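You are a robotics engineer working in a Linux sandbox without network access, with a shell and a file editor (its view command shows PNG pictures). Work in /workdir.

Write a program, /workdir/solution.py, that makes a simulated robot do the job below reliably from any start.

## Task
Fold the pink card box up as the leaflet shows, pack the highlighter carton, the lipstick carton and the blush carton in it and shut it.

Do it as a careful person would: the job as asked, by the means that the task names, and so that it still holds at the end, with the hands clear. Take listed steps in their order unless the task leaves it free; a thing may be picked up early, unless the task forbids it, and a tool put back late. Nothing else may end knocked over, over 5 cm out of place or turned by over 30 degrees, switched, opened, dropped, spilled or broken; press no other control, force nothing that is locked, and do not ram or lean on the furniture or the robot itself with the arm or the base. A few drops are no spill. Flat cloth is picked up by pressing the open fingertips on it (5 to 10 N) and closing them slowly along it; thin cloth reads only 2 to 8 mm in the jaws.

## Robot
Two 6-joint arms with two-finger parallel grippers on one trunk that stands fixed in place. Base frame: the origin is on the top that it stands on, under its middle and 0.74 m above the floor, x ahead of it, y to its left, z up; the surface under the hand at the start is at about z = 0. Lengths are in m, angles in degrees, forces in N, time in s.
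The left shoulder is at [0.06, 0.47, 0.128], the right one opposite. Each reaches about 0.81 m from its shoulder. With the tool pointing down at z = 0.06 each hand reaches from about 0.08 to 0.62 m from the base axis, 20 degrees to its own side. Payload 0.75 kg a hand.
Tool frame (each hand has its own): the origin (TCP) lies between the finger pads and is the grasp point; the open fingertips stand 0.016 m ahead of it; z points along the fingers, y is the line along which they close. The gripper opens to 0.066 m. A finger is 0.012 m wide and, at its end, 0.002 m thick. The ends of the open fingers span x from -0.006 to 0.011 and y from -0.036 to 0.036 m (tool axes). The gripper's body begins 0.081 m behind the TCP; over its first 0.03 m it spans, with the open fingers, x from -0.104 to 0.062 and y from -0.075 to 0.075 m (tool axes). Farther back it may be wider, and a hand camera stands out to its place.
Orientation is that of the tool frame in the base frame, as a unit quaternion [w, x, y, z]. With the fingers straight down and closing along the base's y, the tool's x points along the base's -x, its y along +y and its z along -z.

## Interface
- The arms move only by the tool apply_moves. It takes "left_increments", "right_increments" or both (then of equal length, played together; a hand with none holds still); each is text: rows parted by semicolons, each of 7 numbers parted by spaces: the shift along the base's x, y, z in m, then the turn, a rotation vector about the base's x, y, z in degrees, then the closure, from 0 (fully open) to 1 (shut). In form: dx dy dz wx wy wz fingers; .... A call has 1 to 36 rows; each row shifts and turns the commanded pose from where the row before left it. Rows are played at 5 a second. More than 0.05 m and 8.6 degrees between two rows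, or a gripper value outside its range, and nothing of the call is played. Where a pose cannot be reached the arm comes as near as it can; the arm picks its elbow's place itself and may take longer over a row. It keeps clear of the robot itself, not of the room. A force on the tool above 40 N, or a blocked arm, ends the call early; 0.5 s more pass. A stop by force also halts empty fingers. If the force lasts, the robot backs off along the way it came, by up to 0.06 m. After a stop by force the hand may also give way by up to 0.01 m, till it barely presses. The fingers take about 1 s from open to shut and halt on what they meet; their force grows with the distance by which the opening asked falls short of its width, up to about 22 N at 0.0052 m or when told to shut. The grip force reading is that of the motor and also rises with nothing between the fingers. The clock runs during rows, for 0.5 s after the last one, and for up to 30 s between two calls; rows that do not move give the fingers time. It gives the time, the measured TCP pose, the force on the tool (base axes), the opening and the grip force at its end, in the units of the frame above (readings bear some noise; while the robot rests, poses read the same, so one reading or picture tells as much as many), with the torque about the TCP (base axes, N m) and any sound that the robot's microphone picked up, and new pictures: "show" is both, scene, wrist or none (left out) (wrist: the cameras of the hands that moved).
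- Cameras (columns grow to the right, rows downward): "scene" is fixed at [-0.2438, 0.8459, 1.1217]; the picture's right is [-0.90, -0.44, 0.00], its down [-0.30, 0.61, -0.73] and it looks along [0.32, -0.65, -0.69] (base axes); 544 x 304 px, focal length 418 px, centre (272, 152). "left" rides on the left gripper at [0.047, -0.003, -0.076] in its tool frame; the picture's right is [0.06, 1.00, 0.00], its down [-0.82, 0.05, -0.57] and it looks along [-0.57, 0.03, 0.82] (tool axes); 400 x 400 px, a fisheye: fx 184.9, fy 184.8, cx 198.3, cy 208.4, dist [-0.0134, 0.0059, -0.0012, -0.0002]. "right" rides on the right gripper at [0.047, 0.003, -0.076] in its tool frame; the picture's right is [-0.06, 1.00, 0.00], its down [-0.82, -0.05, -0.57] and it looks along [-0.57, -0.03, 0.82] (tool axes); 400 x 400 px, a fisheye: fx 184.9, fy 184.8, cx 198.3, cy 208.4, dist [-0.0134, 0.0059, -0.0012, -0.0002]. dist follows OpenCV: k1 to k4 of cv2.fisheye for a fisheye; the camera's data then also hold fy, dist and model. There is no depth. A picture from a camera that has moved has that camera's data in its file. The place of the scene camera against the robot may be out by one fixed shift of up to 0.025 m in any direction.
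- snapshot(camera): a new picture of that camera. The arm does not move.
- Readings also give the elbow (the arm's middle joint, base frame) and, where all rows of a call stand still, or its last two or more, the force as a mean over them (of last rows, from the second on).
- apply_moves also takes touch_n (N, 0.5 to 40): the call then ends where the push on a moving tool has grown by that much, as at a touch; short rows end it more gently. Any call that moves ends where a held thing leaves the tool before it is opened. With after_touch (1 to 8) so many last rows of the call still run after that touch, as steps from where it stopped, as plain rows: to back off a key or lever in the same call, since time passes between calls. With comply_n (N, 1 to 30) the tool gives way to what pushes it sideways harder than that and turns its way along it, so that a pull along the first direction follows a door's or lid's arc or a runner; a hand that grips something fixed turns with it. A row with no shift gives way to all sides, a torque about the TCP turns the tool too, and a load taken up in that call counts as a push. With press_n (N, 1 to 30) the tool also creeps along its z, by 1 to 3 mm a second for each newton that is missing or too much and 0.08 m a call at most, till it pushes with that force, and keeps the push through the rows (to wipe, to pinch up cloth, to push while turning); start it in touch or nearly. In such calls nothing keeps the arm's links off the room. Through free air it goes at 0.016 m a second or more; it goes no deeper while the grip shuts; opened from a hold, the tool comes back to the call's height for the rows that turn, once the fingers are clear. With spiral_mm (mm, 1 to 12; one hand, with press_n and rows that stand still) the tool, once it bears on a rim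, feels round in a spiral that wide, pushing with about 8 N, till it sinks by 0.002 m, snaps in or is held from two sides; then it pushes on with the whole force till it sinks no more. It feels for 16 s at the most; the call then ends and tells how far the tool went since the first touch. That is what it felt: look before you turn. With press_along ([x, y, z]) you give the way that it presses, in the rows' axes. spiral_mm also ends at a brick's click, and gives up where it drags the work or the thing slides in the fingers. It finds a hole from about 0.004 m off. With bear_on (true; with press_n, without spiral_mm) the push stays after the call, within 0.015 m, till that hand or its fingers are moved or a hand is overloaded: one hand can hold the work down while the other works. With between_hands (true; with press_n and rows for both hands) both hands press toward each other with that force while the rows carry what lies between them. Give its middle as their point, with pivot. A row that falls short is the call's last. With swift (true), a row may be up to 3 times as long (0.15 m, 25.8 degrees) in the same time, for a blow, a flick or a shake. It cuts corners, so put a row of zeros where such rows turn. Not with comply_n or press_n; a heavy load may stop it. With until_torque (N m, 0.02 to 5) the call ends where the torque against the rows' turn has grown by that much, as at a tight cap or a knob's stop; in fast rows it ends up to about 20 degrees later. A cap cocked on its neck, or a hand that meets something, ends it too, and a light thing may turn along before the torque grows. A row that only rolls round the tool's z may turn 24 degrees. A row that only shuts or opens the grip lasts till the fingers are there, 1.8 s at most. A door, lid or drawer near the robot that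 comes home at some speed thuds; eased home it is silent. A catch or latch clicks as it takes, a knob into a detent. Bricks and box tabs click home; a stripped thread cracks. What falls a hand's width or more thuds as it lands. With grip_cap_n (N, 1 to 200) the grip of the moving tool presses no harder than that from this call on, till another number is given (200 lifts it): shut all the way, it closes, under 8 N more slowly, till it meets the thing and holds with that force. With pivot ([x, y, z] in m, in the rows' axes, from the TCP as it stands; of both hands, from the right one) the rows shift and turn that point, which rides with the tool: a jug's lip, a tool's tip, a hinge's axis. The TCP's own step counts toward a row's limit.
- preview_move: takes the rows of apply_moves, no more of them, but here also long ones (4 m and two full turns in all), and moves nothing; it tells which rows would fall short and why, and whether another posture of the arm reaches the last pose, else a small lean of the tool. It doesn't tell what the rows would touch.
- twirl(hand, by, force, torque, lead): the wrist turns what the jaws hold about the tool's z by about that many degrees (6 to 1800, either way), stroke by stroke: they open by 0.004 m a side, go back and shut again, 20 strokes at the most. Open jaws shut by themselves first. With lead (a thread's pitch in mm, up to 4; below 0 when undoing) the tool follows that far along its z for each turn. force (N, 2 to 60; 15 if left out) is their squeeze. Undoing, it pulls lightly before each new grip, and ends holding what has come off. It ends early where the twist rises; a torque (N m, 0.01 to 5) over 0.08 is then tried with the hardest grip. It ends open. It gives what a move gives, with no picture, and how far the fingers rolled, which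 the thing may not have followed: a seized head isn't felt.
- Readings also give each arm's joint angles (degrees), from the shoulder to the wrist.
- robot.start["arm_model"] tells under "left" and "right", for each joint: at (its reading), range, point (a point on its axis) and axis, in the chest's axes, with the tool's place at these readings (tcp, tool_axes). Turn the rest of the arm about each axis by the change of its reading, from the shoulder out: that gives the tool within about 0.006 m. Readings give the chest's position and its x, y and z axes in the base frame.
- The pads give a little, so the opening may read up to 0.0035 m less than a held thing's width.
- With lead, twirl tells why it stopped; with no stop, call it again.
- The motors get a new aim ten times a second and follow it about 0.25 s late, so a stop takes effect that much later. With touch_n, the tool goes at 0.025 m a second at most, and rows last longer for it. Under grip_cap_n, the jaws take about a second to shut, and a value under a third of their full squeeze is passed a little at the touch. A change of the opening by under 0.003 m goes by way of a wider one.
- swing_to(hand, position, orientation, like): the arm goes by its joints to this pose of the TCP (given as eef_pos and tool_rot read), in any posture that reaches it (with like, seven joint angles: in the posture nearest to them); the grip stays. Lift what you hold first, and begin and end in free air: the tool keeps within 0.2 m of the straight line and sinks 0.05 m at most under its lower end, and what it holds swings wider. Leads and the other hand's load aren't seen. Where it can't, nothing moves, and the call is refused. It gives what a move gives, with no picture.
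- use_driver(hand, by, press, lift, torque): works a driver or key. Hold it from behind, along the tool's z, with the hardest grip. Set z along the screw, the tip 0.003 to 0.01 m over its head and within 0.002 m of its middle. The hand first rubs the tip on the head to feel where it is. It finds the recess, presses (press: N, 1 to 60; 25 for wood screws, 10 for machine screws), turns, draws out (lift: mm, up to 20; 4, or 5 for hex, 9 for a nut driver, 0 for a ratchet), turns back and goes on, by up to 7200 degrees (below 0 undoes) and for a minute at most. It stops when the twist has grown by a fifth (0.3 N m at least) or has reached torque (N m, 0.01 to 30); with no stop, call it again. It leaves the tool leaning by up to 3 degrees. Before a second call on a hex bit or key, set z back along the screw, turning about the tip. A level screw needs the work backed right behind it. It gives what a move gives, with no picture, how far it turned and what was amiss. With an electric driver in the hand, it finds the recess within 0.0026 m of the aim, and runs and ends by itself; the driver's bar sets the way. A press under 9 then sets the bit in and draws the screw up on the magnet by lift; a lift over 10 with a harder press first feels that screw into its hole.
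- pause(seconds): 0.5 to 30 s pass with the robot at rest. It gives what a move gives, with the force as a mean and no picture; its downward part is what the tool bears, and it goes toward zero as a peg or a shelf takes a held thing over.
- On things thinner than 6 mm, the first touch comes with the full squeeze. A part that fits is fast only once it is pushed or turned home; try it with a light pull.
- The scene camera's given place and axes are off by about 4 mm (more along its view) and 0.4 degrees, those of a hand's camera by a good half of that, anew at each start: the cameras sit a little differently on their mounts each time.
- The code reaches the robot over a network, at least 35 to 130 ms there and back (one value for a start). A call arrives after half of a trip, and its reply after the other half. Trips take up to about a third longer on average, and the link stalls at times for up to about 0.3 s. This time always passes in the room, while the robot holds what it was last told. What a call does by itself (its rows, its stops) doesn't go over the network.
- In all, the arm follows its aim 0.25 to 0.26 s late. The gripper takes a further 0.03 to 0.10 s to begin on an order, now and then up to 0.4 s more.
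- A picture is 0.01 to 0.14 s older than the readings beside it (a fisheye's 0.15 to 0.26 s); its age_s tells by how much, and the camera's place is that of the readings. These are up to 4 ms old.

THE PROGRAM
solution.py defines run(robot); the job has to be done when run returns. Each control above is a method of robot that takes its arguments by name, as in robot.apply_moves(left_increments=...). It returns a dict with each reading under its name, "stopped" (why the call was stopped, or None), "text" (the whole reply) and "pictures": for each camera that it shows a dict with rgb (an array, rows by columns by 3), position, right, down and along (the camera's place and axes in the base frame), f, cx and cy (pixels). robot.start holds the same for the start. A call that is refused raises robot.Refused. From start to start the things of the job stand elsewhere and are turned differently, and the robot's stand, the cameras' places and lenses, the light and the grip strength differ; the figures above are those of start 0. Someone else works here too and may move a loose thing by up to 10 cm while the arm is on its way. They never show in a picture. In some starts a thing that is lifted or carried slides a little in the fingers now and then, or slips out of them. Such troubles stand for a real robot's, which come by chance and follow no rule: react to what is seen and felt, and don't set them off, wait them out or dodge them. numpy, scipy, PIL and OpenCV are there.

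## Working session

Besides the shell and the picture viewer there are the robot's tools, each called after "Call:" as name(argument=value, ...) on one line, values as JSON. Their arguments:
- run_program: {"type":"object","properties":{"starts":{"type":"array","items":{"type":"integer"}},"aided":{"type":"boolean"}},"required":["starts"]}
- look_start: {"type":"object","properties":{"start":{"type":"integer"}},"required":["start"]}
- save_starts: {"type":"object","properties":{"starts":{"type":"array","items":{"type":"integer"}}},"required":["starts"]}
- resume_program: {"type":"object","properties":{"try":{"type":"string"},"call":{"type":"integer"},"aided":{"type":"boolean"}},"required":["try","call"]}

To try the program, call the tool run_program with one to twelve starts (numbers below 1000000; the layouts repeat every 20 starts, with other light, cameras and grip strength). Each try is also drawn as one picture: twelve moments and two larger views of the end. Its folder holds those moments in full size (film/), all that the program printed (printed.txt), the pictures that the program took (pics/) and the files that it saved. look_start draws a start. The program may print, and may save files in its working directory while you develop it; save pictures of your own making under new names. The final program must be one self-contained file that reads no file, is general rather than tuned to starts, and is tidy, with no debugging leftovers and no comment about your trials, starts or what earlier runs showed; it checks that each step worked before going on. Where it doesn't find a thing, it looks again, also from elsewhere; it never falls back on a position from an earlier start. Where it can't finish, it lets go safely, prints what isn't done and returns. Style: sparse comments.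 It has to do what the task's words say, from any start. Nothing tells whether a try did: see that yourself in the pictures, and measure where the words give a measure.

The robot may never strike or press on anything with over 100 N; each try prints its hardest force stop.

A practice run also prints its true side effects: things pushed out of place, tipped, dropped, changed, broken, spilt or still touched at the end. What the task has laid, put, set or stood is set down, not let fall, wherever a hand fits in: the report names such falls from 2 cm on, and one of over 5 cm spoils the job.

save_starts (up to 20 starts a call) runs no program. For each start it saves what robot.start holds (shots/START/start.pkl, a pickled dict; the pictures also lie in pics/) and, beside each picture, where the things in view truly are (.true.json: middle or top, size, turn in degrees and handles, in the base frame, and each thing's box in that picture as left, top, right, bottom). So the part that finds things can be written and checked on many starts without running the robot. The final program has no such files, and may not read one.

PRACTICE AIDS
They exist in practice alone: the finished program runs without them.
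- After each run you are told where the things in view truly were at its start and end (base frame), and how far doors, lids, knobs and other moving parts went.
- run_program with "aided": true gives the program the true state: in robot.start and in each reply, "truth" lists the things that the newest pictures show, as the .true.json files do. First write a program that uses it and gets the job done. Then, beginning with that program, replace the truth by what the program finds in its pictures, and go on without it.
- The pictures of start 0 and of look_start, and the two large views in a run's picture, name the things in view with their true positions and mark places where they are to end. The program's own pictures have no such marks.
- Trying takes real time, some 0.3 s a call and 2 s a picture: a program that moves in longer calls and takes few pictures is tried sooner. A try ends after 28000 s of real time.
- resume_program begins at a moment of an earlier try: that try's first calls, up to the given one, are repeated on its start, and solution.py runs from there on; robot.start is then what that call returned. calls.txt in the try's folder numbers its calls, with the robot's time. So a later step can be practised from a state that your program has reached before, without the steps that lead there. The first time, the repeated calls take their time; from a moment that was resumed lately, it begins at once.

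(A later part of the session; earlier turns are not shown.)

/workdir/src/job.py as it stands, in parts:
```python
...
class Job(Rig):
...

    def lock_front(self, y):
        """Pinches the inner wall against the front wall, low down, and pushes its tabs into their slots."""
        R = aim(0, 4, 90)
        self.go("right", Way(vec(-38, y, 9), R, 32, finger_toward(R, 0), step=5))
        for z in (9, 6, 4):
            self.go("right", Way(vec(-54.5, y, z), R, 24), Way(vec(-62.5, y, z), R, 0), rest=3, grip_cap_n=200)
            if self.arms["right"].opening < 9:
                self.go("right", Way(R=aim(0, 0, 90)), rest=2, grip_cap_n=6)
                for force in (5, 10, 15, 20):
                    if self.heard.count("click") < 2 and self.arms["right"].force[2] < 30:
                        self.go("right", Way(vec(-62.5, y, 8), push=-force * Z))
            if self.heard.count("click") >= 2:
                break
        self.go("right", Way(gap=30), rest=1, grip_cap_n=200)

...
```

```bash
cd /workdir && cat src/see.py src/rig.py
```

```text
# ---------------------------------------------------------------- pictures


class Shot:
    """One picture of a hand's camera, with the posture that it was taken in."""

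    def __init__(self, arm, reply):
        picture = reply["pictures"][arm.hand]
        p, R = read_pose(reply, arm.hand)
        self.arm, self.q = arm, arm.q
        self.seat = R.T @ (1000 * np.array(picture["position"]) - p)
        self.axes = R.T @ np.column_stack([picture[k] for k in ("right", "down", "along")])
        self.focal, self.centre = vec(picture["f"], picture["fy"]), vec(picture["cx"], picture["cy"]) + 0.5
        self.lens = [*picture["dist"][::-1], 1]
        self.rgb = gaussian_filter(np.asarray(picture["rgb"], float), (0.7, 0.7, 0)) + 4
        r, g, b = self.rgb.transpose(2, 0, 1)
        light = self.rgb.max(2)
        self.level = np.percentile(light, 85)
        self.lit = light > 0.33 * self.level
        self.tint, self.pink = np.log(r * b / g**2), (r + b - 2 * g) / self.level

    def camera(self, errors=None):
        errors = self.arm.errors if errors is None else errors
        p, R = true_pose(self.arm.hand, self.q, errors)
        return p + R @ (self.seat + errors[11:14]), R @ rot(errors[14:]) @ self.axes

    def project(self, points, camera=None):
        eye, axes = camera or self.camera()
        d = (points - eye) @ axes
        across = np.hypot(d[..., 0], d[..., 1]) + 1e-9
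        angle = np.arctan2(across, d[..., 2])
        return self.centre + self.focal * d[..., :2] * (angle * np.polyval(self.lens, angle**2) / across)[..., None]

    def on_plane(self, pixels, z):
        eye, axes = self.camera()
        d = (pixels - self.centre) / self.focal
        angle = norm(d) / np.polyval(self.lens, norm(d) ** 2)
        rays = np.column_stack([unit(d) * np.sin(angle)[:, None], np.cos(angle)]) @ axes.T
        return eye + rays * ((z - eye[2]) / np.minimum(rays[:, 2], -0.05))[:, None]

    @cached_property
    def card(self):
        """+1 where pink card shows, -1 where something else does, 0 where it is too dark to tell."""
        plain = np.percentile(self.tint[self.lit], 15)
        return np.where(self.tint > plain + 0.27, 1.0, -1.0) * self.lit


def sample(image, pixels, order=1):
    return map_coordinates(image, [pixels[..., 1], pixels[..., 0]], order=order)


def to_base(points, pose):
    x, y, yaw, z, roll, pitch = (*pose, 0, 0, 0)[:6]
    return points @ (rz(yaw) @ ry(pitch) @ rx(roll)).T + vec(x, y, z)


def rim(outline, spacing=5):
    corners = np.array(outline, float)
    corners = corners if cv2.contourArea(np.float32(corners), True) > 0 else corners[::-1]
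    sides = [np.linspace(a, b, math.ceil(norm(b - a) / spacing), False) for a, b in zip(corners, np.roll(corners, -1, 0))]
    return np.insert(np.vstack(sides), 2, CARD / 2, 1)


RIMS = {name: rim(panel.outline) for name, panel in PANELS.items()}


def faces(eye, pose, angles):
    """The rim of each panel's face that is turned toward the eye, in the base frame."""
    rims = []
    for name, (R, p) in frames(angles).items():
        points = RIMS[name] @ R.T + p
        a, b = to_base(np.array([points[0], points[0] + R[:, 2]]), pose)
        rims.append(to_base(points + np.tanh((eye - a) @ (b - a) / 10) * CARD / 2 * R[:, 2], pose))
    return rims


def silhouette(shot, pose, angles, zoom=1):
    camera = shot.camera()
    mask = np.zeros(zoom * np.array(shot.lit.shape), np.uint8)
    for points in faces(camera[0], pose, angles):
        cv2.fillPoly(mask, [np.int32(16 * zoom * np.clip(shot.project(points, camera), -400, 800))], 1, shift=4)
    return mask


def agreement(shot, pose, angles):
    return shot.card[silhouette(shot, pose, angles, 2)[::2, ::2] > 0].sum()


def edge_points(eye, pose, angles, part=0.5):
    return np.vstack([r + part * (np.roll(r, -1, 0) - r) for r in faces(eye, pose, angles)])


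def match_edges(shot, pose, angles, reach):
    """For the model's outline: which points have a card edge nearby, where it is, its normal, and the share found."""
    camera = shot.camera()
    at, ahead = (shot.project(edge_points(camera[0], pose, angles, part), camera) for part in (0.5, 0.6))
    normal = unit(ahead - at)[:, ::-1] * (1, -1)
    mask = silhouette(shot, pose, angles, 2)
    cover = [sum(sample(mask, 2 * (at + side * d * normal), 0) for d in (1, 3, 5)) for side in (1, -1)]
    normal[cover[0] > 0] *= -1
    steps = np.arange(-reach - 3, reach + 3.1, 0.5)
    lines = at[:, None] + steps[:, None] * normal[:, None]
    card = sample(shot.card, lines, 0)
    fall = -gaussian_filter1d(sample(shot.pink, lines), 1.5, order=1, mode="nearest")
    before, here, after = fall[:, 5:-7], fall[:, 6:-6], fall[:, 7:-5]
    edge = (here >= before) & (here > after) & (here > 0.012) & (card[:, :-12] > 0) & (card[:, 12:] < 0)
    best = np.arange(len(at)), np.where(edge, here / (1 + abs(steps[6:-6]) / reach), 0).argmax(1)
    offset = steps[6:-6][best[1]] + 0.25 * (before - after)[best] / ((before - 2 * here + after)[best] - 1e-9)
    outer = (np.minimum(*cover) == 0) & (np.maximum(*cover) == 3)
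    visible = outer & (card[:, len(steps) // 2 - 6 : len(steps) // 2 + 7 : 6] != 0).all(1)
    found = outer & edge.any(1)
    return found, (at + offset[:, None] * normal)[found], normal[found], (found & visible).sum() / max(visible.sum(), 40)


def refine(shot, pose, angles, free=(), reaches=(8, 4, 2.5)):
    """Fits the pose and the free hinges to the card's edges; also gives the share of the outline that was found."""
    n = len(pose)
    x = vec(*pose, *(angles.get(name, 0) for name in free))
    leeway = vec(*(20, 20, 8, 20, 5, 5)[:n], *[4] * len(free))
    camera = shot.camera()

    def split(x):
        return x[:n], {**angles, **dict(zip(free, x[n:]))}

    for reach in reaches:
        found, seen, normal, _ = match_edges(shot, *split(x), reach)

        def misfit(y):
            pixels = shot.project(edge_points(camera[0], *split(y))[found], camera)
            return np.r_[((pixels - seen) * normal).sum(1), (y - x) / leeway]

        x = least_squares(misfit, x, loss="cauchy", f_scale=reach / 5, x_scale=leeway, max_nfev=6).x
    return *split(x), match_edges(shot, *split(x), 2)[3]


def spread(angles):
    points = []
    for name, (R, p) in frames(angles).items():
        middle = RIMS[name].mean(0)
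        points.append((middle + 0.85 * (RIMS[name][::7] - middle)) @ R.T + p)
    return np.vstack(points)


def search(shot, around, angles, shift, turn):
    """The best few poses on a grid, by how much of the model falls on card."""
    points, card = spread(angles), gaussian_filter(shot.card, 2.5)
    grid = np.mgrid[-shift : shift + 1 : 8, -shift : shift + 1 : 8, :1].reshape(3, -1).T
    ranked = []
    for yaw in around[2] + np.arange(-turn, turn + 1, 4):
        scores = sample(card, shot.project(to_base(points, (*around[:2], yaw)) + grid[:, None]), 0).mean(1)
        ranked.append((scores.max(), *(around[:2] + grid[scores.argmax(), :2]), wrap(yaw)))
    peaks = [r for i, r in enumerate(ranked) if r == max(ranked[max(0, i - 2) : i + 3])]
    return [vec(*r[1:]) for r in sorted(peaks, reverse=True)[:4]]


def find_blank(shot, around=None):
    """Pose of the flat blank as an uncalibrated camera sees it, and the share of its outline that was found."""
    if around is None:
        rows, columns = np.nonzero(cv2.erode(np.uint8(shot.card > 0), np.ones((21, 21))))
        if not len(rows):
            return None, 0
        middle = np.median(shot.on_plane(np.column_stack([columns, rows]), 0), 0)
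        guesses = search(shot, middle, {}, 120, 180)
    else:
        guesses = search(shot, around, {}, 56, 12)[:1]
    fits = [refine(shot, (*guess, 0, 0, 0), {}, reaches=(14, 10, 6, 4, 2.5))[::2] for guess in guesses]
    return max(fits, key=lambda fit: fit[1])


def find_box(shot, pose, angles, expected):
    """Pose and hinge angles of the partly folded box, given how it last stood and which folds were tried since."""

    def settle(pose, angles):
        for _ in range(2):
            pose = refine(shot, pose, angles, reaches=(10, 5))[0]
            for name in expected:
                start = angles.get(name, 0)
                swing = np.arange(-69 if name.endswith("ear") else 0, 97, 3) + start % 3
                best = max(swing, key=lambda a: agreement(shot, pose, {**angles, name: a}) - 0.25 * abs(a - start))
                angles = {**angles, name: best}
        pose, fitted, share = refine(shot, pose, angles, [name for name, a in angles.items() if a], (5, 3, 2.5))
        return pose, {**angles, **{name: fitted[name] for name in expected if not name.endswith("ear")}}, share

    def guesses():
        yield from ((pose, state) for state in states)
        yield from ((guess, state) for state in states for guess in search(shot, pose, state, 128, 108))

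    states, fits = [{**angles, **expected}, angles][: 1 + bool(expected)], []
    for guess in guesses():
        fits.append(settle(*guess))
        if fits[-1][2] > 0.88:
            break
    return max(fits, key=lambda fit: fit[2])


def outline_share(shot, pose, angles):
    return match_edges(shot, pose, angles, 5)[3]


def calibrate(arms, sightings):
    """Fits each arm's joint offsets, mount and camera seat, and the blank's pose, to pictures of the flat blank."""
    matches = []
    for shot, pose in sightings:
        found, seen, normal, _ = match_edges(shot, pose, {}, 2)
        matches.append((shot, edge_points(1e3 * Z, (0, 0, 0), {})[found], seen, normal))
    leeway = 3 * np.tile((1, 0.5, 0.5, 3, 2, 3, 3, 3, 1.5, 0.4, 0.4, 3, 3, 3, 0.25, 0.25, 0.25), 2)

    def misses(x):
        errors, bloom = dict(zip(HANDS, x[5:].reshape(2, -1))), dict(zip(HANDS, x[3:5]))
        return [
            ((shot.project(to_base(points, x[:3]), shot.camera(errors[shot.arm.hand])) - seen) * normal).sum(1)
            + bloom[shot.arm.hand]
            for shot, points, seen, normal in matches
        ]

    x = np.r_[sightings[-1][1][:3], 0, 0, 0 * leeway]
    for loss, scale in (("soft_l1", 5), ("cauchy", 0.5)):
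        x = least_squares(lambda x: np.concatenate([*misses(x), x[5:] / leeway]), x, loss=loss, f_scale=scale).x
    for hand, errors in zip(HANDS, x[5:].reshape(2, -1)):
        arms[hand].errors = errors
    return x[:3], [np.median(abs(miss)) for miss in misses(x)]


# ---------------------------------------------------------------- cartons

Carton = namedtuple("Carton", "length width height period shade ink place")
CARTONS = {
    "lipstick": Carton(80, 24, 22, 180, lambda rgb: -np.log(rgb[..., 2]), 0.11, -3),
    "highlighter": Carton(56, 56, 18, 90, lambda rgb: np.log(rgb.min(2)), 0.012, 46),
    "blush": Carton(50, 50, 18, 90, lambda rgb: np.log(rgb[..., 2] / rgb[..., 1]), 0.025, -49),
}
BOARD, VIEW = 8, 120


def top_view(shot, carton, pose, floor, pitch):
    """The carton's own shade over the plane of its top, with the print closed over, and where its middle may be."""
    grid = to_base(pitch * np.mgrid[-VIEW : VIEW + 1, -VIEW : VIEW + 1, :1][..., 0].T, (*pose, floor + carton.height))
    pixels = shot.project(grid)
    blot = cv2.getStructuringElement(cv2.MORPH_ELLIPSE, (int(14 / pitch) | 1,) * 2)
    view = cv2.morphologyEx(np.float32(sample(carton.shade(shot.rgb), pixels)), cv2.MORPH_CLOSE, blot)
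    on_table = (abs(grid - (210, -100, 0)) < (270, 350, 99)).all(-1) & (norm(grid) > 100) & (norm(grid - (50, -470, 0)) > 110)
    in_view = (pixels[..., 1] < 155) & (norm(pixels - shot.centre) < 180) | (norm(grid - grid[VIEW, VIEW]) < 20)
    return view, np.float32(on_table & in_view)


def best_rectangle(shot, carton, around, floor, pitch, turns):
    """Contrast and pose of the rectangle of the carton's size that shows a step all along its four sides."""
    images = top_view(shot, carton, around, floor, pitch)
    a, b = round(carton.length / pitch / 2), round(carton.width / pitch / 2)
    ranked = []
    for yaw in turns:
        turn = cv2.getRotationMatrix2D((VIEW, VIEW), float(yaw), 1)
        view, clear = (cv2.warpAffine(image, turn, image.shape, borderMode=cv2.BORDER_REPLICATE) for image in images)
        steps = []
        for across, along, axes in ((a, b, (1, 0)), (b, a, (0, 1))):
            strip = uniform_filter1d(view, along - 2, axes[1])
            for i, j in ((1, 1), (1, -1), (-1, 1), (-1, -1)):
                inner, outer = (np.roll(strip, (i * (across + d), j * (along // 2 - 1)), axes) for d in (-3, 3))
                steps.append(np.maximum(np.tanh(1.5 * (inner - outer)), 0.005))
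        _, contrast, _, (u, v) = cv2.minMaxLoc(gaussian_filter(np.prod(steps, 0) ** 0.125, 0.7) * clear)
        pose = vec(*around[:2], around[2] + yaw)
        ranked.append((contrast, *to_base(pitch * vec(u - VIEW, v - VIEW, 0), pose)[:2], pose[2]))
    contrast, *pose = max(ranked)
    return contrast, vec(*pose)


def spot_carton(shot, carton, around):
    return best_rectangle(shot, carton, (*around[:2], 0), BOARD, 2, range(0, carton.period, 5))


def measure_carton(shot, carton, pose):
    fits = [best_rectangle(shot, carton, pose, floor, 0.5, range(-15, 16)) for floor in (0, BOARD / 2, BOARD)]
    return max(fits, key=lambda fit: fit[0])


def lettering(shot, carton, pose):
    """How strong a line of print there is on the supposed carton; shadows and gaps have none."""
    grid = np.mgrid[-0.3:0.3:25j, -0.35:0.35:25j, :1][..., 0].T * (carton.length, carton.width, 0)
    top = np.log(sample(shot.rgb[..., 1], shot.project(to_base(grid, (*pose, BOARD + carton.height)))))
    return max(np.median(abs(np.diff(lines, 2)), 1).max() for lines in (top, top.T))


# ---------------------------------------------------------------- moving and looking

ORIGIN = np.zeros(3)
LENS = vec(43, 0, -91.5)
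CURL = vec(0, 3, 8, 0, 7, 0)
# Sideways offset from the blank, lean bearing, tilt and camera bearing, for the left hand.
SURVEY = (
    (50, 110, 25, -30), (50, 90, 35, 0), (50, 180, 15, 60), (50, 45, 35, 120),
    (50, 135, 35, 180), (0, 180, 25, 210), (50, 90, 35, 265), (-50, 45, 35, 240),
)


class Rig:
    """Both arms. Ways are given in the box's frame unless another is named."""

    def __init__(self, robot):
        self.robot, self.reply, self.heard = robot, robot.start, ""
        self.arms = {hand: Arm(hand, robot.start) for hand in HANDS}
        self.box, self.angles, self.expected = ORIGIN, {}, {}
        self.doubt = self.steady = False
        self.headroom = 110

    def call(self, control, **options):
        try:
            self.reply = getattr(self.robot, control)(**options)
            self.heard += str(self.reply.get("heard", ""))
            stopped = self.reply["stopped"] or "a hand fell short" * ("out of reach" in self.reply["text"])
        except self.robot.Refused as refusal:
            stopped = f"refused: {refusal}"
        for arm in self.arms.values():
            (arm.sync if stopped else arm.read)(self.reply)
        if stopped:
            raise (Slip if "held thing" in stopped else Trouble)(stopped)

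    def play(self, ways, step=30, rest=0, learn=0, frame=None, **options):
        frame = self.box if frame is None else frame
        plans = {hand: self.arms[hand].plan([way.seen_from(frame) for way in ways[hand]], step) for hand in ways}
        done, count = 0, max(map(len, plans.values())) + rest
        while done < count:
            span = range(done, min(count, done + 36))
            rows = {
                hand + "_increments": ";".join(self.arms[hand].row(*plan[min(i, len(plan) - 1)]) for i in span)
                for hand, plan in plans.items()
            }
            try:
                self.call("apply_moves", **rows, **(options if span.stop == count else {}))
                done = span.stop
            except Slip:
                # Card that only brushes both fingers also counts as held.
                row, hand = re.search(r"row (\d+) \((left|right)", self.reply["text"]).groups()
                if self.arms[hand].holds:
                    raise
                done = min(done + int(row), span.stop - 1)
                plans = {hand: plans.get(hand, [arm.last]) for hand, arm in self.arms.items()}
        for hand in ways:
            self.arms[hand].learn(learn)

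    def go(self, hand, *ways, **options):
        self.play({hand: ways}, **options)

    def local(self, point):
        return rz(-self.box[2]) @ (point - vec(*self.box[:2], 0))

    def home(self, hand):
        return Way(vec(260, 280 * SIGN[hand], max(170, self.headroom)), aim(90 * SIGN[hand], 5, 180))

    def swing_home(self, hand):
        """Puts the arm in its working posture; unlike rows, this leaves no doubt about the commanded pose."""
        arm = self.arms[hand]
        row = partial(arm.row, gap=arm.gap, push=np.zeros(3), point=TIP)
        if arm.q[2] < 25:
            # A straight elbow may buckle either way; curling the whole arm bends it the right way.
            self.call("apply_moves", **{hand + "_increments": ";".join(map(row, np.linspace(arm.q, arm.q + CURL, 5)))})
        row(arm.joints(*self.home(hand)[:2], TIP))
        p, R = arm.command
        pose = {"position": (p / 1000).tolist(), "orientation": np.roll(Rotation.from_matrix(R).as_quat(), 1).tolist()}
        self.call("swing_to", hand=hand, like=np.insert(arm.goal, 2, 0).tolist(), **pose)
        arm.adrift = False

    def can_go(self, hand, way):
        arm = self.arms[hand]
        (p0, R0), (p, R) = arm.command, fk(hand, arm.joints(way.at, way.R, TIP))
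        return "fall short" not in self.robot.preview_move(**{hand + "_increments": as_row(p - p0, R @ R0.T, STROKE)})["text"]

    def rise(self, hand):
        arm = self.arms[hand]
        p, R = arm.tip(q=arm.goal), arm.pose(arm.goal)[1]
        ways = [Way(p), Way(p + 8 * Z, step=4), Way(vec(*p[:2], max(110, p[2] + 8)), step=20)] if p[2] < 110 else []
        if max(p[2], 110) < self.headroom - 20:
            ways.append(Way(vec(*p[:2], self.headroom), aim(bearing(shoulder(hand) - p), 30, arm.stance(p, R)[2])))
        return ways

    def park(self, *hands):
        hands = hands or HANDS
        self.play({hand: [*self.rise(hand), self.home(hand)] for hand in hands}, frame=ORIGIN, learn=0.3)
        for hand in hands:
            if self.arms[hand].adrift:
                self.swing_home(hand)

    def let_go(self):
        """Opens and withdraws the hands, last the one that holds the box down."""
        for arm in sorted(self.arms.values(), key=lambda arm: (arm.holds, -arm.gap)):
            for _ in range(3):
                with suppress(Trouble):
                    self.go(arm.hand, Way(), Way(gap=min(STROKE, arm.opening + 24)), rest=2, grip_cap_n=200)
                    self.park(arm.hand)
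                    break

    def shoot(self, hand, spot, distance, toward, tilt, camera):
        """A picture of a spot in the base frame; the hand leans toward its shoulder as far as reach demands."""
        arm = self.arms[hand]
        home = bearing(shoulder(hand) - spot)
        for extra in range(0, 41, 8):
            R = rot(extra * heading(home + 90)) @ aim(toward, tilt, camera)
            at = spot - R @ (LENS + distance * Z)
            if arm.reaches(at, R):
                break
        self.go(hand, *self.rise(hand), Way(at, R, STROKE), rest=5, frame=ORIGIN, show="wrist")
        return Shot(arm, self.reply)

    def survey(self):
        """Finds the flat blank and calibrates both arms on it."""
        for arm in sorted(self.arms.values(), key=lambda arm: abs(arm.tip()[1])):
            arm.errors[:] = 0
            self.swing_home(arm.hand)
        sightings, around = [], None
        for hand, s in SIGN.items():
            for spot in ((230, -30), (230, 80), (300, -120)) if around is None else ():
                pose, share = find_blank(self.shoot(hand, vec(*spot, 0), 290, 90 * s, 15, 90 * s))
                if share > 0.7:
                    around = pose[:3]
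                    break
            for aside, toward, tilt, camera in SURVEY if around is not None else ():
                spot = vec(265, to_base(55 * X, around)[1] + aside * s, 0)
                with suppress(OutOfReach):
                    shot = self.shoot(hand, spot, 245, toward * s, tilt, camera * s)
                    pose, share = find_blank(shot, around)
                    if share < 0.8:
                        pose, share = find_blank(shot)
                    if share > 0.8:
                        sightings.append((shot, pose))
            self.park(hand)
        if min(sum(shot.arm is arm for shot, _ in sightings) for arm in self.arms.values()) < 5:
            return False
        self.box, misses = calibrate(self.arms, sightings)
        return max(misses) < 0.8

    def look(self, hand, x=50, lean=None):
        """Measures the box's pose and hinges, from other places and with the other hand if need be."""
        middle, near = vec(250, 30, 0), max(270, self.headroom + 120)
        tries = (hand, to_base(x * X, self.box), near, lean), (hand, middle, 340, None), (OTHER[hand], middle, 340, None)
        for hand, spot, distance, lean in tries:
            s, yaw = SIGN[hand], self.box[2]
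            toward, tilt = (90 * s, 10) if lean is None else (yaw + lean, 25)
            shot = self.shoot(hand, spot, distance, toward, tilt, wrap(yaw + 90, 180, 135 * s))
            pose, angles, share = find_box(shot, self.box, self.angles, self.expected)
            self.park(hand)
            if share > 0.72:
                self.doubt, self.steady = False, self.doubt and norm(pose - self.box) < 4
                self.box, self.angles, self.expected = pose, angles, {}
                return shot
        raise Trouble("the box is not to be seen as it should be")

    def approach(self, ways):
        """Brings hands over the box and, unless it is already held, makes sure that it is still there."""
        if self.steady or any(arm.holds or norm(arm.push) for hand, arm in self.arms.items() if hand not in ways):
            return self.play(ways, learn=0.3)
        self.play(ways, rest=2, learn=0.3, show="wrist")
        if max(outline_share(Shot(self.arms[hand], self.reply), self.box, self.angles) for hand in ways) < 0.45:
            raise Trouble("the box seems to have been moved")

    def hold(self, force, **spots):
        """Presses shut fingers on the card."""
        spots = {hand: (vec(*at, 3), R) for hand, (at, R) in spots.items()}
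        self.approach({h: [Way(at + 100 * Z, R, 0), Way(at + 70 * Z)] for h, (at, R) in spots.items()})
        self.play({h: [Way(at + 12 * Z, step=20), Way(at, step=5), Way(push=-0.7 * force * Z)] for h, (at, _) in spots.items()})
        for _ in range(4):
            lack = {hand: max(0, force + 3 - self.arms[hand].force[2]) for hand in spots}
            if max(lack.values()) < 3:
                break
            self.play({hand: [Way(push=self.arms[hand].push - 0.6 * lack[hand] * Z)] for hand in spots})

    def grip(self, hand, at, R, gap, above=50):
        """Takes an upright panel between the fingers."""
        self.approach({hand: [Way(at - above * R[:, 2], R, gap)]})
        self.go(hand, Way(at, step=14), Way(), Way(gap=0), rest=1)
        if not 0.6 < self.arms[hand].opening < 5:
            raise Trouble(f"the {hand} hand has no hold of the card")
        self.arms[hand].holds = True

    def feel_down(self, hand, at, lowest, frame=None):
        """Lowers the hand in small steps till it meets something; gives the fingertips' height."""
        arm = self.arms[hand]
        self.go(hand, Way(at + 8 * Z, step=15), Way(at, step=4), frame=frame)
        free = arm.force[2]
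        for depth in np.arange(2.5, 30, 2.5):
            if arm.force[2] > min(free, 5) + 4 or arm.tip()[2] < lowest:
                break
            self.go(hand, Way(at - depth * Z), frame=frame)
        return arm.tip()[2]
```

```bash
cd /workdir && cat src/dev.py; cat mk; cat pr; cat pa; ls tools; ls runs | tail -15
```

```text
import pickle,copy,sys,traceback,time as _time
np.set_printoptions(precision=1, suppress=True, linewidth=200)
class D: log=[]; n=0; T={}; job=None; step=0; t0=_time.time(); pts={}; fix=0
def tname(t): return t['name'].replace('pink card box ','').replace('lid flap','flap').replace('lid wing','wing')
def short(n): return ''.join(w[0] for w in n.split())
def truth(r):
    o=[]
    for t in r.get('truth',[]):
        t=dict(t); nm=tname(t); old=D.T.get(nm); D.T[nm]=t
        if nm=='pink card box' or 'carton' in nm and 'goal' not in nm or 'board' in nm:
            if not old or norm(np.array(old['said'][0])-t['centre'])>0.0015 or old['said'][1]!=(t['yaw'],t.get('tilt',0)):
                o.insert(0,'%s(%s %d/%d)'%(nm[:4],' '.join('%d'%round(v*1000) for v in t['centre']),wrap(t['yaw']+90),t.get('tilt',0))); t['said']=(t['centre'],(t['yaw'],t.get('tilt',0)))
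            else: t['said']=old['said']
        elif 'now' in t:
            t['said']=old['said'] if old else 0
            if abs(t['now']-t['said'])>1.5: o.append('%s=%.0f'%(short(nm),t['now'])); t['said']=t['now']
    return ' '.join(o)
def state(s): return copy.deepcopy(dict({k:v for k,v in vars(s).items() if k not in('robot','reply','arms')},arms={h:vars(a) for h,a in s.arms.items()}))
_call,_row=Rig.call,Arm.row
def row(s,q,gap,push,point): D.pts[s.hand]=point; return _row(s,q,gap,push,point)
Arm.row=row
def call(s,control,**k):
    if D.log: D.log[-1]['next']=D.step
    f=sys._getframe(1)
    while f.f_code.co_name in('play','go','approach'): f=f.f_back
    tag=f.f_code.co_name; before=s.reply; goal={h:a.goal for h,a in s.arms.items()}
    try: return _call(s,control,**k)
    finally:
        r=s.reply; D.n+=r is not before; hs=[h for h in HANDS if h+'_increments' in k]; msg='#%d %s'%(D.n,tag); Rb=rz(-s.box[2])
        for h in hs:
            a=s.arms[h]; t=[p+R@D.pts[h] for p,R in (a.pose(a.q),a.pose(goal[h]))]; b=s.local(t[0])
            msg+=' |%s%s e%s F%s'%(h[0],b if b[2]<8 else b.round().astype(int),Rb@(t[0]-t[1]),(Rb@r.get(h+'_mean force',r[h+'_contact_force'])).round().astype(int))
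            if abs(a.opening-a.gap)>(.5 if a.gap<1 else 3): msg+=' o%.1f'%a.opening
        extra=[l[:110] for l in r['text'].split('\n') if not l.startswith(('left_','right_','chest','time','left joints','right joints','taken','stops so'))]
        print(' '.join(msg.split()).replace('[ ','['),extra or '',truth(r))
        D.log.append(dict(r,tag=tag,n=D.n,step=D.step,goal=goal,moved=hs,state=state(s),T={k:{f:t[f] for f in('now','said','centre','yaw','tilt') if f in t} for k,t in D.T.items()}))
Rig.call=call
_play=Rig.play
def play(s,*a,**k):
    if D.log: D.log[-1]['after']=state(s)
    return _play(s,*a,**k)
Rig.play=play
def spy(name,say):
    f=globals()[name]
    def g(*a,**k):
        r=f(*a,**k); print(' ',name,say(r,*a)); D.log[-1].setdefault('vision',[]).append((name,[x for x in a if not isinstance(x,(Shot,Carton))] if name!='calibrate' else None,copy.deepcopy(r))); return r
    globals()[name]=g
def tbox(): t=D.T.get('pink card box'); return vec(1000*t['centre'][0],1000*t['centre'][1],wrap(t['yaw']+90)) if t else np.nan
def frame_fix(r,arms,s): D.fix=r[0]-tbox(); return ''
def spies():
    spy('find_blank',lambda r,*a:'%s %.2f'%r)
    spy('calibrate',lambda r,arms,s:frame_fix(r,arms,s)+'%s err %s\n   %s\n   %s\n   %s'%(r[0],r[0]-tbox(),*(np.round(v,2).tolist() for v in (r[1],arms['left'].errors,arms['right'].errors))))
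    spy('find_box',lambda r,*a:'%s err %s share %.2f '%(r[0],r[0]-tbox()-D.fix,r[2])+' '.join('%s=%.0f(%.0f)'%(short(k),v,D.T.get(k,{}).get('now',np.nan)) for k,v in r[1].items()))
    spy('outline_share',lambda r,*a:'%.2f'%r); spy('lettering',lambda r,*a:'%.3f'%r)
    spy('spot_carton',lambda r,*a:'%.2f %s'%r); spy('measure_carton',lambda r,*a:'%.2f %s'%r)
def numbered(i,name,f):
    def g(): D.step=i; print('== %d %s t=%.0f'%(i,name,D.job.reply['time'])); r=f(); print('== ->',r); return r
    return name,g
def run(robot):
    spies(); job=D.job=Job(robot)
    try:
        if STATE:
            D.n,D.T=STATE['n'],STATE['T']; st=STATE['state']
            for h,v in st.pop('arms').items(): vars(job.arms[h]).update(v); job.arms[h].read(robot.start)
            vars(job).update(st)
        else: truth(robot.start)
        main(job,[numbered(i,*s) for i,s in enumerate(job.steps())])
    except Exception: print(traceback.format_exc())
    finally: pickle.dump(D.log,open('log.pkl','wb')); print('t=%.0f real %.0f'%(job.reply['time'],_time.time()-D.t0)+'\n'*2500)
def main(job,steps): print("ALL DONE" if all(job.attempt(*s) for s in steps[FIRST:LAST]) else "NOT DONE")
#!/usr/bin/env python3
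# ./mk final | ./mk [RUN_startN:CALL] [FIRST-LAST] [exp ...]
import sys,glob,pickle,re,numpy as np
a=sys.argv[1:]; st='None'; first,last=0,None
src=''.join(open(f'src/{f}.py').read() for f in('kin','arm','box','see','rig','job'))
if a==['final']: open('solution.py','w').write(src); sys.exit()
if a and ':' in a[0]:
    run,n=a.pop(0).split(':'); L=pickle.load(open(sorted(glob.glob(f'runs/{run}')or glob.glob(f'runs/{run}*'))[-1]+'/log.pkl','rb')); e=[e for e in L if e['n']==int(n)][-1]
    np.set_printoptions(precision=9); first=e.get('next',e['step']); st=repr(dict(n=e['n'],T=e['T'],state=e.get('after',e['state']))).replace('array(','np.array(')
if a and re.fullmatch(r'\d*-\d*',a[0]): f,l=a.pop(0).split('-'); first=int(f) if f else first; last=int(l)+1 if l else None
open('solution.py','w').write(src+''.join(open(f).read() for f in ['src/dev.py']+[f'exp/{x}.py' for x in a])+f'\nFIRST,LAST={first},{last}\nSTATE={st}\n'); print('steps',first,last)
#!/bin/bash
d=$(ls -d runs/${1}* | tail -1); echo $d; grep -v -e '^=====' -e '^$' -e '^#[0-9]* _' -e '^box' -e ' feel ' -e 'snap scene *$' $d/printed.txt | sed -z 's/ *\n  ^/ ^/g' | cut -c1-${2:-260}
#!/usr/bin/env python3
# anomalies only
import sys,re,glob,os
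W=int(os.environ.get('W',190))
for r in sys.argv[1:]:
  for d in sorted(glob.glob(f'runs/{r}')or glob.glob(f'runs/{r}*')):
    print('##',d); step=''; shown=None; bs=[]; cart=[]
    for l in open(d+'/printed.txt'):
        l=' '.join(l.split()); bad=False
        if not l or l.startswith(('=====','[','find_blank','spot_carton')): continue
        if re.match(r'== \d',l): step=l; continue
        if l.startswith('outline_share'): bs.append((float(l.split()[1]),step.split()[1]))
        elif l.startswith(('measure_carton','lettering')): cart.append(l.split()[1])
        elif l.startswith('find_box'):
            a,b=l.split(' share '); e=[abs(float(v)) for v in a.split('err')[1].strip(' []').split()]
            w=[m[0] for m in re.finditer(r'(\w+)=(-?\d+)\((-?\d+)\)',b) if abs(int(m[2])-int(m[3]))>9 and m[1] not in('wt','iw')]
            bad=max(e)>3 or float(b[:4])<.9 or w; l=a+' '+b[:4]+' '+(' '.join(w) if 'nan' not in b else b[5:].replace('(nan)',''))
        elif l.startswith('#'): bad=("['" in l or '["' in l) and "['heard: click, click']" not in l
        else: bad=l!='== -> True' and not l.startswith('calibrate')
        if bad:
            if shown!=step and not l.startswith(('ALL','t=')): print(step); shown=step
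            print('  ',l.replace('the commanded pose is now the measured one','')[:W])
    print('   glance',*['%.2f@%s'%b for b in sorted(bs)[:3]],'| cartons',*cart[:14])
ba.py
cal2.py
cal3.py
cal4.py
cal5.py
cal6.py
cal7.py
cam.py
carts.py
design.py
dry.py
dry_old.py
ed.py
ends.py
errs.py
errs2.py
fing.py
flatfit.py
kp.py
kp2.py
leaf.py
lib.py
prys.py
rect.py
shutgeo.py
side.py
sideview.py
stiff.py
t1.py
t2.py
t3.py
tcal.py
tcart.py
terect.py
top.py
trk.py
trk2.py
trk3.py
trk4.py
truthfit.py
tuck.py
042_start118
042_start119
043_start105
044_start200
044_start201
044_start202
044_start203
044_start204
044_start206
044_start208
044_start209
044_start211
044_start213
044_start215
044_start217
```

```bash
cd /workdir && for d in runs/042* runs/044*; do echo "## $d"; grep -a 'lock_front' $d/printed.txt | head -14 | sed 's/lock_front//' | cut -c1-130 | tail -n +2; done | head -190
```

```text
## runs/042_start103
#173  |r[-59 -24 16] e[3.4 -1.7 7. ] F[10 -1 4] o7.1  pink(268 52 1 74/0) iw=108 fw=90 wt=72
#174  |r[-59 -24 16] e[3.2 -1.7 6.7] F[10 -1 4] o7.1  
#175  |r[-59 -24 16] e[3.3 -1.5 7.6] F[4 0 13] o7.1  
#176  |r[-59 -24 15] e[3.2 -1.5 7.5] F[0 0 17] o7.1  iw=107 wt=74
#177  |r[-59 -23 15] e[3.2 -1.4 7.2] F[1 0 21] o7.1  iw=104 wt=76
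#178  |r[-59 -23 15] e[3.4 -1.1 6.6] F[1 -1 21] o7.1  iw=99 wt=81
#179  |r[-60.6 -23.9 7.8] e[1.9 -1.9 1.8] F[11 -1 0] o8.2 ['heard: click, click'] iw=95 wt=86
#180  |r[-61. -23.1 7.6] e[1.5 -1.1 1.6] F[10 -1 0] o6.8  pink(268 51 1 73/0)
#181  |r[-62.5 -22.4 6.3] e[-0. -0.4 0.3] F[6 -1 -1]  
## runs/042_start105
#142  |r[-59 -24 16] e[3.6 -2. 6.9] F[6 -1 2] o7.2  pink(264 53 1 73/0) iw=108 wt=72
#143  |r[-59 -24 15] e[3.6 -2.1 6.3] F[9 -1 4] o7.2  
#144  |r[-59 -24 15] e[3.5 -2.1 7.2] F[3 1 12] o7.2  iw=106 wt=74
#145  |r[-59 -24 14] e[3.4 -1.9 6. ] F[1 0 16] o7.2 ['heard: click, click'] iw=97 wt=84
#146  |r[-61.3 -23.6 6.8] e[1.2 -1.6 -1.2] F[0 0 -4]  iw=94
## runs/042_start107
#145  |r[-60 -25 13] e[2.5 -3.3 4.4] F[7 -1 3] o7.2  pink(264 49 1 73/0) iw=108 wt=72
#146  |r[-60 -25 13] e[2.6 -3.1 4.1] F[9 -2 4] o6.9  
#147  |r[-60 -25 13] e[2.5 -3.1 5. ] F[4 -1 12] o7.0  
#148  |r[-60 -25 13] e[2.4 -3.2 4.9] F[-1 -1 17] o7.0  iw=106 wt=74
#149  |r[-60 -25 13] e[2.4 -3.2 4.7] F[2 -1 19] o7.0  iw=104 wt=76
#150  |r[-60 -25 12] e[2.2 -3.2 4. ] F[-1 0 22] o7.0  pink(264 48 1 72/0) iw=97 wt=83
#151  |r[-61. -23.1 5. ] e[1.5 -1.1 -1. ] F[11 -1 0] o6.9 ['heard: click, click'] iw=95 wt=86
#152  |r[-61.9 -22.2 5. ] e[0.6 -0.2 -1. ] F[9 -1 0] o7.3  
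#153  |r[-61.6 -22.4 4.9] e[0.9 -0.4 -1.1] F[2 0 1]  
## runs/042_start108
#141  |r[-59 -25 17] e[3.2 -2.6 7.6] F[8 -1 4] o7.2  pink(271 52 1 73/0) iw=108 wt=72
#142  |r[-59 -25 16] e[3.2 -2.5 7.2] F[9 -1 4] o7.0  
#143  |r[-59 -24 16] e[3.1 -2.3 8.2] F[1 -1 13] o7.0  
#144  |r[-59 -24 16] e[3.1 -2.3 8.1] F[0 0 18] o7.0  
#145  |r[-59 -24 16] e[3.4 -2.1 7.6] F[-2 -1 21] o7.0  iw=103 wt=78
#146  |r[-59 -24 15] e[3.4 -2.1 7.1] F[-3 0 22] o7.0 ['heard: click, click'] iw=97 wt=84
#147  |r[-60 -24 10] e[2.7 -2.2 2.5] F[-1 0 -3]  iw=95
## runs/042_start110
#146  |r[-60 -24 14] e[2.9 -2.2 4.9] F[7 0 3] o7.4  pink(262 45 1 72/0) iw=107 fw=90 wt=73
#147  |r[-59 -24 14] e[3.3 -2. 4.8] F[9 -1 3] o7.2  
#148  |r[-59 -24 14] e[3.2 -2.1 5.6] F[2 0 11] o7.3  iw=104 wt=76
#149  |r[-60 -25 12] e[2.9 -2.6 4.2] F[3 0 15] o7.4 ['heard: click, click'] iw=97 wt=84
#150  |r[-60 -24 8] e[2.3 -1.6 0.1] F[1 -1 -2]  iw=94
## runs/042_start112
#150  |r[-61 -22 15] e[1.2 -0.1 6.2] F[7 0 3] o7.3  iw=108 wt=72
#151  |r[-61 -22 15] e[1.6 -0.1 6. ] F[7 -1 4] o7.0  
#152  |r[-61 -22 15] e[1.6 -0.1 7. ] F[-2 0 14] o7.0  
#153  |r[-61 -22 14] e[1.7 -0.1 6.4] F[-2 1 15] o7.3  iw=101 wt=79
#154  |r[-61 -22 14] e[1.7 -0.1 5.9] F[-4 1 19] o7.0 ['heard: click, click'] iw=97 wt=84
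#155  |r[-61.4 -23.6 6.9] e[1.1 -1.6 -1.1] F[2 1 -3]  iw=94
## runs/042_start114
#150  |r[-60 -23 18] e[2.2 -1.5 8.8] F[8 -1 4] o7.1  iw=109 wt=71
#151  |r[-60 -23 17] e[2.7 -1.4 8.5] F[8 -1 4] o6.9  
#152  |r[-60 -23 17] e[2.6 -1.3 9.3] F[-4 1 14] o6.9  
#153  |r[-60 -23 17] e[2.7 -1.2 9.1] F[-2 0 18] o6.9  
#154  |r[-60 -23 17] e[2.4 -1.2 9.2] F[2 -1 22] o6.9  iw=107 wt=74
#155  |r[-60 -23 17] e[2.4 -1.2 8.7] F[0 0 25] o6.9  iw=102 wt=78
#156  |r[-62.2 -21.8 6. ] e[0.3 0.2 -0. ] F[12 -1 0] o7.1 ['heard: click, click'] iw=96 wt=84
#157  |r[-63. -21.1 5.8] e[-0.5 0.9 -0.2] F[10 -1 0] o7.6  pink(268 53 1 72/0)
#158  |r[-64.6 -22.5 5.7] e[-2.1 -0.5 -0.3] F[7 -1 -2]  
## runs/042_start116
#141  |r[-60 -25 15] e[2.8 -3. 6.1] F[11 -1 3] o7.2  pink(274 53 1 74/0) iw=108 wt=73
#142  |r[-59 -24 15] e[3. -2.3 6. ] F[11 -2 3] o7.2  
#143  |r[-59 -24 15] e[3. -2.1 6.7] F[1 0 10] o7.2  iw=106
#144  |r[-60 -24 13] e[2.8 -2.2 5.2] F[1 0 14] o7.2 ['heard: click, click'] iw=97 wt=84
#145  |r[-61.6 -23.5 7.5] e[0.9 -1.5 -0.5] F[4 0 -2]  iw=94 wt=85
## runs/042_start118
#162  |r[-58 -24 16] e[4.1 -1.7 7.3] F[7 -1 2] o7.1  pink(267 56 1 74/0) iw=108 fw=90 wt=72
#163  |r[-58 -23 16] e[4.7 -1.5 6.9] F[10 -2 4] o7.0  
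#164  |r[-58 -23 16] e[4.6 -1.3 7.8] F[4 -1 12] o7.0  
#165  |r[-58 -23 16] e[4.6 -1.3 7.7] F[6 -1 17] o7.0  
#166  |r[-58 -23 16] e[4.6 -1.2 7.6] F[7 -2 19] o7.0  iw=106 wt=74
#167  |r[-58 -23 15] e[4.2 -1. 7.1] F[7 -1 24] o7.0  iw=102 wt=78
#168  |r[-60.2 -23.6 7.9] e[2.3 -1.6 1.9] F[12 -1 0] o7.0 ['heard: click, click'] pink(266 55 1 73/0) iw=97 wt=84
#169  |r[-60.3 -23.2 7.7] e[2.2 -1.2 1.7] F[10 -2 0] o7.4  
#170  |r[-62.1 -21.4 6.5] e[0.4 0.6 0.5] F[8 -1 -1]  
## runs/042_start119
#146  |r[-59 -22 16] e[3. -0.2 7.5] F[8 -1 3] o7.3  pink(268 55 1 74/0) iw=105 fw=90 wt=75
#147  |r[-59 -22 16] e[3.1 -0.3 7. ] F[8 -1 4] o7.5  iw=102 wt=78
#148  |r[-60 -22 12] e[2.7 -0.4 4.2] F[1 0 8] o7.8 ['heard: click, click'] iw=96 wt=84
#149  |r[-61 -22 11] e[1.3 0.1 2.9] F[1 0 -2]  
## runs/044_start200
#159  |r[-60 -22 14] e[2.6 -0.2 5.4] F[8 -1 4] o7.3  iw=108 fw=90 wt=72
#160  |r[-60 -22 14] e[2.7 0.1 5.2] F[7 -1 5] o7.2  
#161  |r[-60 -22 14] e[2.7 0.2 5.7] F[-2 1 13] o7.2  iw=105 wt=75
#162  |r[-60 -22 13] e[2.9 0.1 4.9] F[3 0 16] o7.2  iw=99 wt=82
#163  |r[-60 -22 12] e[2.9 0.1 4.4] F[1 0 20] o7.2 ['heard: click, click'] iw=97 wt=84
#164  |r[-60.5 -22.5 7.4] e[2. -0.5 -0.6] F[4 0 -2]  iw=95
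## runs/044_start201
#153  |r[-59 -24 17] e[3.4 -2. 7.5] F[8 -1 4] o7.2  pink(271 51 1 73/0) iw=108 fw=90 wt=72
#154  |r[-59 -24 16] e[3.6 -2. 7.4] F[9 -1 5] o6.8  
#155  |r[-59 -24 16] e[3.5 -2.1 8.4] F[4 -1 16] o6.8  
#156  |r[-59 -24 16] e[3.5 -2.1 8.3] F[3 -1 20] o6.8  iw=107 wt=74
#157  |r[-59 -24 16] e[3.6 -2.2 8.1] F[1 1 20] o6.8  iw=105 wt=75
#158  |r[-59 -24 16] e[3.4 -2.4 7.6] F[-2 0 23] o6.8  iw=101 wt=80
#159  |r[-59.9 -23.4 7.3] e[2.6 -1.4 1.3] F[11 -1 0] o6.8 ['heard: click, click'] iw=96 wt=84
#160  |r[-60.8 -22.6 7.2] e[1.7 -0.6 1.2] F[10 -1 0] o7.6  pink(270 50 1 72/0)
#161  |r[-63. -21.3 5.9] e[-0.5 0.7 -0.1] F[8 -1 -1]  
## runs/044_start202
#149  |r[-59 -25 14] e[3.4 -3. 5.3] F[10 -1 4] o7.2  pink(269 50 1 74/0) iw=109 fw=90 wt=71
#150  |r[-59 -25 14] e[3.3 -2.6 5.4] F[11 -2 3] o6.8  
#151  |r[-59 -24 14] e[3.3 -2.4 6.3] F[6 -1 16] o6.8  
#152  |r[-59 -24 14] e[3.2 -2.4 6.2] F[7 -1 19] o6.8  
#153  |r[-59 -24 14] e[3.2 -2.4 6.1] F[2 -1 19] o6.8  iw=107 wt=74
#154  |r[-59 -24 14] e[3.1 -2.4 5.9] F[5 -1 21] o6.8  iw=104 wt=76
#155  |r[-60.3 -23. 6.5] e[2.2 -1. 0.5] F[13 -1 0] o6.8 ['heard: click, click'] pink(269 49 1 73/0) iw=98 wt=83
#156  |r[-61.2 -22.3 6.2] e[1.3 -0.3 0.2] F[12 -1 0] o7.2  
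#157  |r[-65.3 -22.7 3. ] e[-2.8 -0.7 -3. ] F[7 -1 -2]  
## runs/044_start203
#145  |r[-61 -24 15] e[1.9 -2.4 5.7] F[8 -1 5] o7.4  pink(268 50 1 74/0) iw=109 wt=72
#146  |r[-60 -24 15] e[2.1 -2.5 5.6] F[8 -1 5] o7.0  
#147  |r[-61 -24 14] e[2. -2.4 6.3] F[3 -1 15] o7.0  iw=105 wt=75
#148  |r[-61 -24 14] e[1.8 -2.3 5.5] F[-6 0 18] o7.0 ['heard: click, click'] iw=97 wt=84
#149  |r[-61.3 -23.5 7. ] e[1.2 -1.5 -1. ] F[-1 0 -3]  iw=94
## runs/044_start204
#143  |r[-60 -23 15] e[2.1 -0.5 5.7] F[7 -1 3] o7.1  pink(275 55 1 73/0) iw=109 fw=90 wt=72
#144  |r[-60 -23 14] e[2.4 -0.5 5.5] F[7 -1 5] o6.9  
#145  |r[-60 -22 14] e[2.4 -0.5 6.3] F[1 0 16] o6.9  
#146  |r[-60 -22 14] e[2.5 -0.5 6. ] F[0 0 22] o6.9  iw=107 wt=73
#147  |r[-60 -22 14] e[2.4 -0.5 5.8] F[-4 2 20] o6.9  iw=103 wt=77
#148  |r[-60 -22 14] e[2.4 -0.5 5.6] F[2 0 23] o6.9  iw=101 wt=79
#149  |r[-63.2 -22.1 2.6] e[-0.7 -0.1 -3.4] F[2 0 5] o13.6 ['stopped in row 3 (right hand): the force on the tool passed its limit
#172  |r[-37 -22 10] e[1.4 0.4 0.7] F[-2 0 1]  
#173  |r[-61.9 -22.5 4. ] e[0.6 -0.5 -5. ] F[11 -1 0] o7.1  pink(274 55 1 74/0)
#174  |r[-62.7 -21.7 3.8] e[-0.2 0.3 -5.2] F[10 -1 0] o7.4  pink(274 54 1 73/0)
#175  |r[-62.8 -21.6 3.6] e[-0.3 0.4 -4.4] F[-2 1 4] o7.4  
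#176  |r[-62.8 -21.5 2.7] e[-0.3 0.5 -5.3] F[-1 1 7] o7.6  
#177  |r[-62.8 -21.5 2.5] e[-0.3 0.5 -5.5] F[4 0 13] o7.6  
## runs/044_start206
#146  |r[-60 -23 16] e[2.9 -1. 7.1] F[8 -1 4] o7.1  pink(263 51 1 73/0) iw=108 wt=72
#147  |r[-59 -23 16] e[3.1 -1. 7.1] F[8 -1 5] o6.9  
#148  |r[-59 -23 16] e[3. -1. 8.1] F[-1 0 13] o6.9  
#149  |r[-60 -23 16] e[2.9 -1. 8. ] F[-1 0 18] o6.9  
#150  |r[-60 -23 16] e[2.9 -1. 7.6] F[0 0 21] o7.1  iw=103 wt=77
#151  |r[-60 -23 15] e[2.8 -1.2 6.8] F[-2 0 23] o7.1 ['heard: click, click'] iw=97 wt=84
#152  |r[-60 -22 9] e[2.5 -0.2 1.3] F[-2 0 -2]  iw=94
## runs/044_start208
#145  |r[-60 -24 18] e[2.7 -1.6 8.8] F[3 0 2] o7.0  iw=108 wt=72
#146  |r[-60 -24 18] e[2.9 -1.7 8.6] F[6 -1 7] o6.8  
#147  |r[-60 -24 18] e[2.9 -1.6 9.5] F[-5 1 16] o6.8  
#148  |r[-60 -23 18] e[3. -1.4 9.5] F[-5 1 20] o7.0  
#149  |r[-60 -23 17] e[3. -1.5 9.3] F[-1 0 24] o7.0  iw=106 wt=74
#150  |r[-60 -23 17] e[3. -1.4 9.1] F[-1 0 27] o7.0  iw=103 wt=78
#151  |r[-60.9 -22.9 5.5] e[1.6 -0.9 -0.5] F[11 -1 0] o7.0  iw=99 wt=82
#152  |r[-61.8 -21.9 5.2] e[0.7 0.1 -0.8] F[10 -1 0] o7.4  pink(270 51 1 72/0)
#153  |r[-63.2 -20.8 5.4] e[-0.7 1.2 -2.6] F[4 0 2] o7.4  
#154  |r[-63.2 -20.7 5.4] e[-0.7 1.3 -2.6] F[2 0 8] o7.4  
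#155  |r[-63.3 -20.6 5.2] e[-0.8 1.4 -2.8] F[6 0 12] o7.4 ['heard: click, click'] iw=97 wt=84
#156  |r[-61 -22 9] e[1.6 0.4 0.6] F[3 1 -2]  
## runs/044_start209
#154  |r[-62.7 -21.3 5. ] e[-0.2 0.7 -4. ] F[9 0 0]  rfe=92
#155  |r[-62.7 -21.4 5.6] e[-0.2 0.6 -3.4] F[9 0 0]  
#156  |r[-63.3 -20.9 3.3] e[-0.8 1.1 -4.7] F[2 1 4]  rfe=90
#157  |r[-64.4 -20.5 2.4] e[-1.9 1.5 -5.6] F[1 0 7]  
#158  |r[-64.4 -20.5 2.3] e[-1.9 1.5 -5.7] F[-3 1 12]  
#159  |r[-64.4 -20.5 2.3] e[-1.9 1.5 -5.7] F[-3 1 16]  
#160  |r[-62.1 -22.6 2.6] e[0.4 -0.6 -3.4] F[10 -1 0]  rfe=92 rs=87
#161  |r[-62.3 -22.7 2.4] e[0.2 -0.7 -3.6] F[8 -1 0]  
#162  |r[-62.8 -22.6 2.4] e[-0.3 -0.6 -5.6] F[9 -2 5]  rfe=90
#163  |r[-63.1 -22.5 2.5] e[-0.6 -0.5 -5.5] F[5 -1 8]  
#164  |r[-63.1 -22.5 2.4] e[-0.6 -0.5 -5.6] F[0 0 10]  
#165  |r[-63.2 -22.4 2.4] e[-0.7 -0.4 -5.6] F[6 0 16]  
#166  |r[-61.7 -21.8 2.4] e[0.8 0.2 -1.6] F[10 0 0]  pink(264 47 1 72/0) rfe=93
## runs/044_start211
#154  |r[-58 -23 14] e[4.5 -1. 5.1] F[7 0 2] o7.2  pink(268 56 1 74/0) iw=108 fw=90 wt=72
#155  |r[-58 -23 14] e[4.1 -0.8 4.9] F[10 -1 4] o7.2  
#156  |r[-59 -23 14] e[4. -0.6 5.6] F[5 -1 14] o7.2  
#157  |r[-58 -22 13] e[4.1 -0.4 4.8] F[6 0 17] o7.2  iw=100 wt=80
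#158  |r[-59 -22 12] e[4. -0.3 4.4] F[0 1 17] o7.2  iw=97 wt=83
#159  |r[-59 -22 12] e[4. -0.3 4.3] F[6 0 20] o7.2 ['heard: click, click'] 
#160  |r[-60.9 -22.1 7.8] e[1.6 -0.1 -0.2] F[2 0 -3]  iw=95
## runs/044_start213
#145  |r[-59 -23 16] e[3.4 -0.9 6.6] F[8 -1 4] o7.2  pink(267 49 1 73/0) iw=109 wt=72
#146  |r[-59 -23 15] e[3.6 -1.1 5.9] F[9 -1 5] o7.6  iw=103 wt=77
#147  |r[-59 -23 12] e[3.4 -0.9 3.6] F[-1 0 9] o7.6 ['heard: click, click'] iw=97 wt=84
#148  |r[-61 -22 9] e[1.1 -0.1 1.2] F[4 -1 -1]  
## runs/044_start215
#155  |r[-60 -26 17] e[2.5 -4.4 7.6] F[8 -1 5] o7.2  pink(271 49 1 73/0) iw=109 wt=71
#156  |r[-60 -27 16] e[2.7 -4.6 7.5] F[8 -2 5] o7.2  
#157  |r[-60 -27 17] e[2.7 -4.6 8.5] F[3 0 16] o7.2  
#158  |r[-60 -27 16] e[2.7 -4.7 8.4] F[-2 0 19] o7.2  
#159  |r[-60 -27 16] e[2.7 -4.7 8.1] F[-8 1 23] o7.2  iw=104 wt=76
#160  |r[-60 -27 16] e[2.7 -4.6 7.6] F[-2 1 25] o7.2  iw=100 wt=81
#161  |r[-60.2 -26.5 7.6] e[2.3 -4.5 1.6] F[11 -1 1] o7.2 ['heard: click, click'] iw=96 wt=85
#162  |r[-61.1 -25.8 7.7] e[1.4 -3.8 1.7] F[11 -2 1] o6.8  pink(270 48 1 72/0)
#163  |r[-62.5 -25.8 6.8] e[0. -3.8 0.8] F[5 -1 -1]  
## runs/044_start217
#145  |r[-60 -24 15] e[2.3 -2.1 5.6] F[10 -1 3] o7.0  pink(266 50 1 73/0) iw=109 fw=90 wt=71
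#146  |r[-61 -23 15] e[1.5 -1.3 5.8] F[8 -1 5] o6.8  
#147  |r[-61 -23 15] e[1.6 -1.4 6.8] F[3 -1 15] o6.8  
#148  |r[-61 -23 15] e[1.5 -1.3 6.8] F[-4 1 17] o6.8  
#149  |r[-61 -23 15] e[1.5 -1.3 6.7] F[2 1 21] o6.9  
#150  |r[-61 -23 15] e[1.5 -1.3 6.6] F[3 0 25] o6.9  iw=107 wt=73
```

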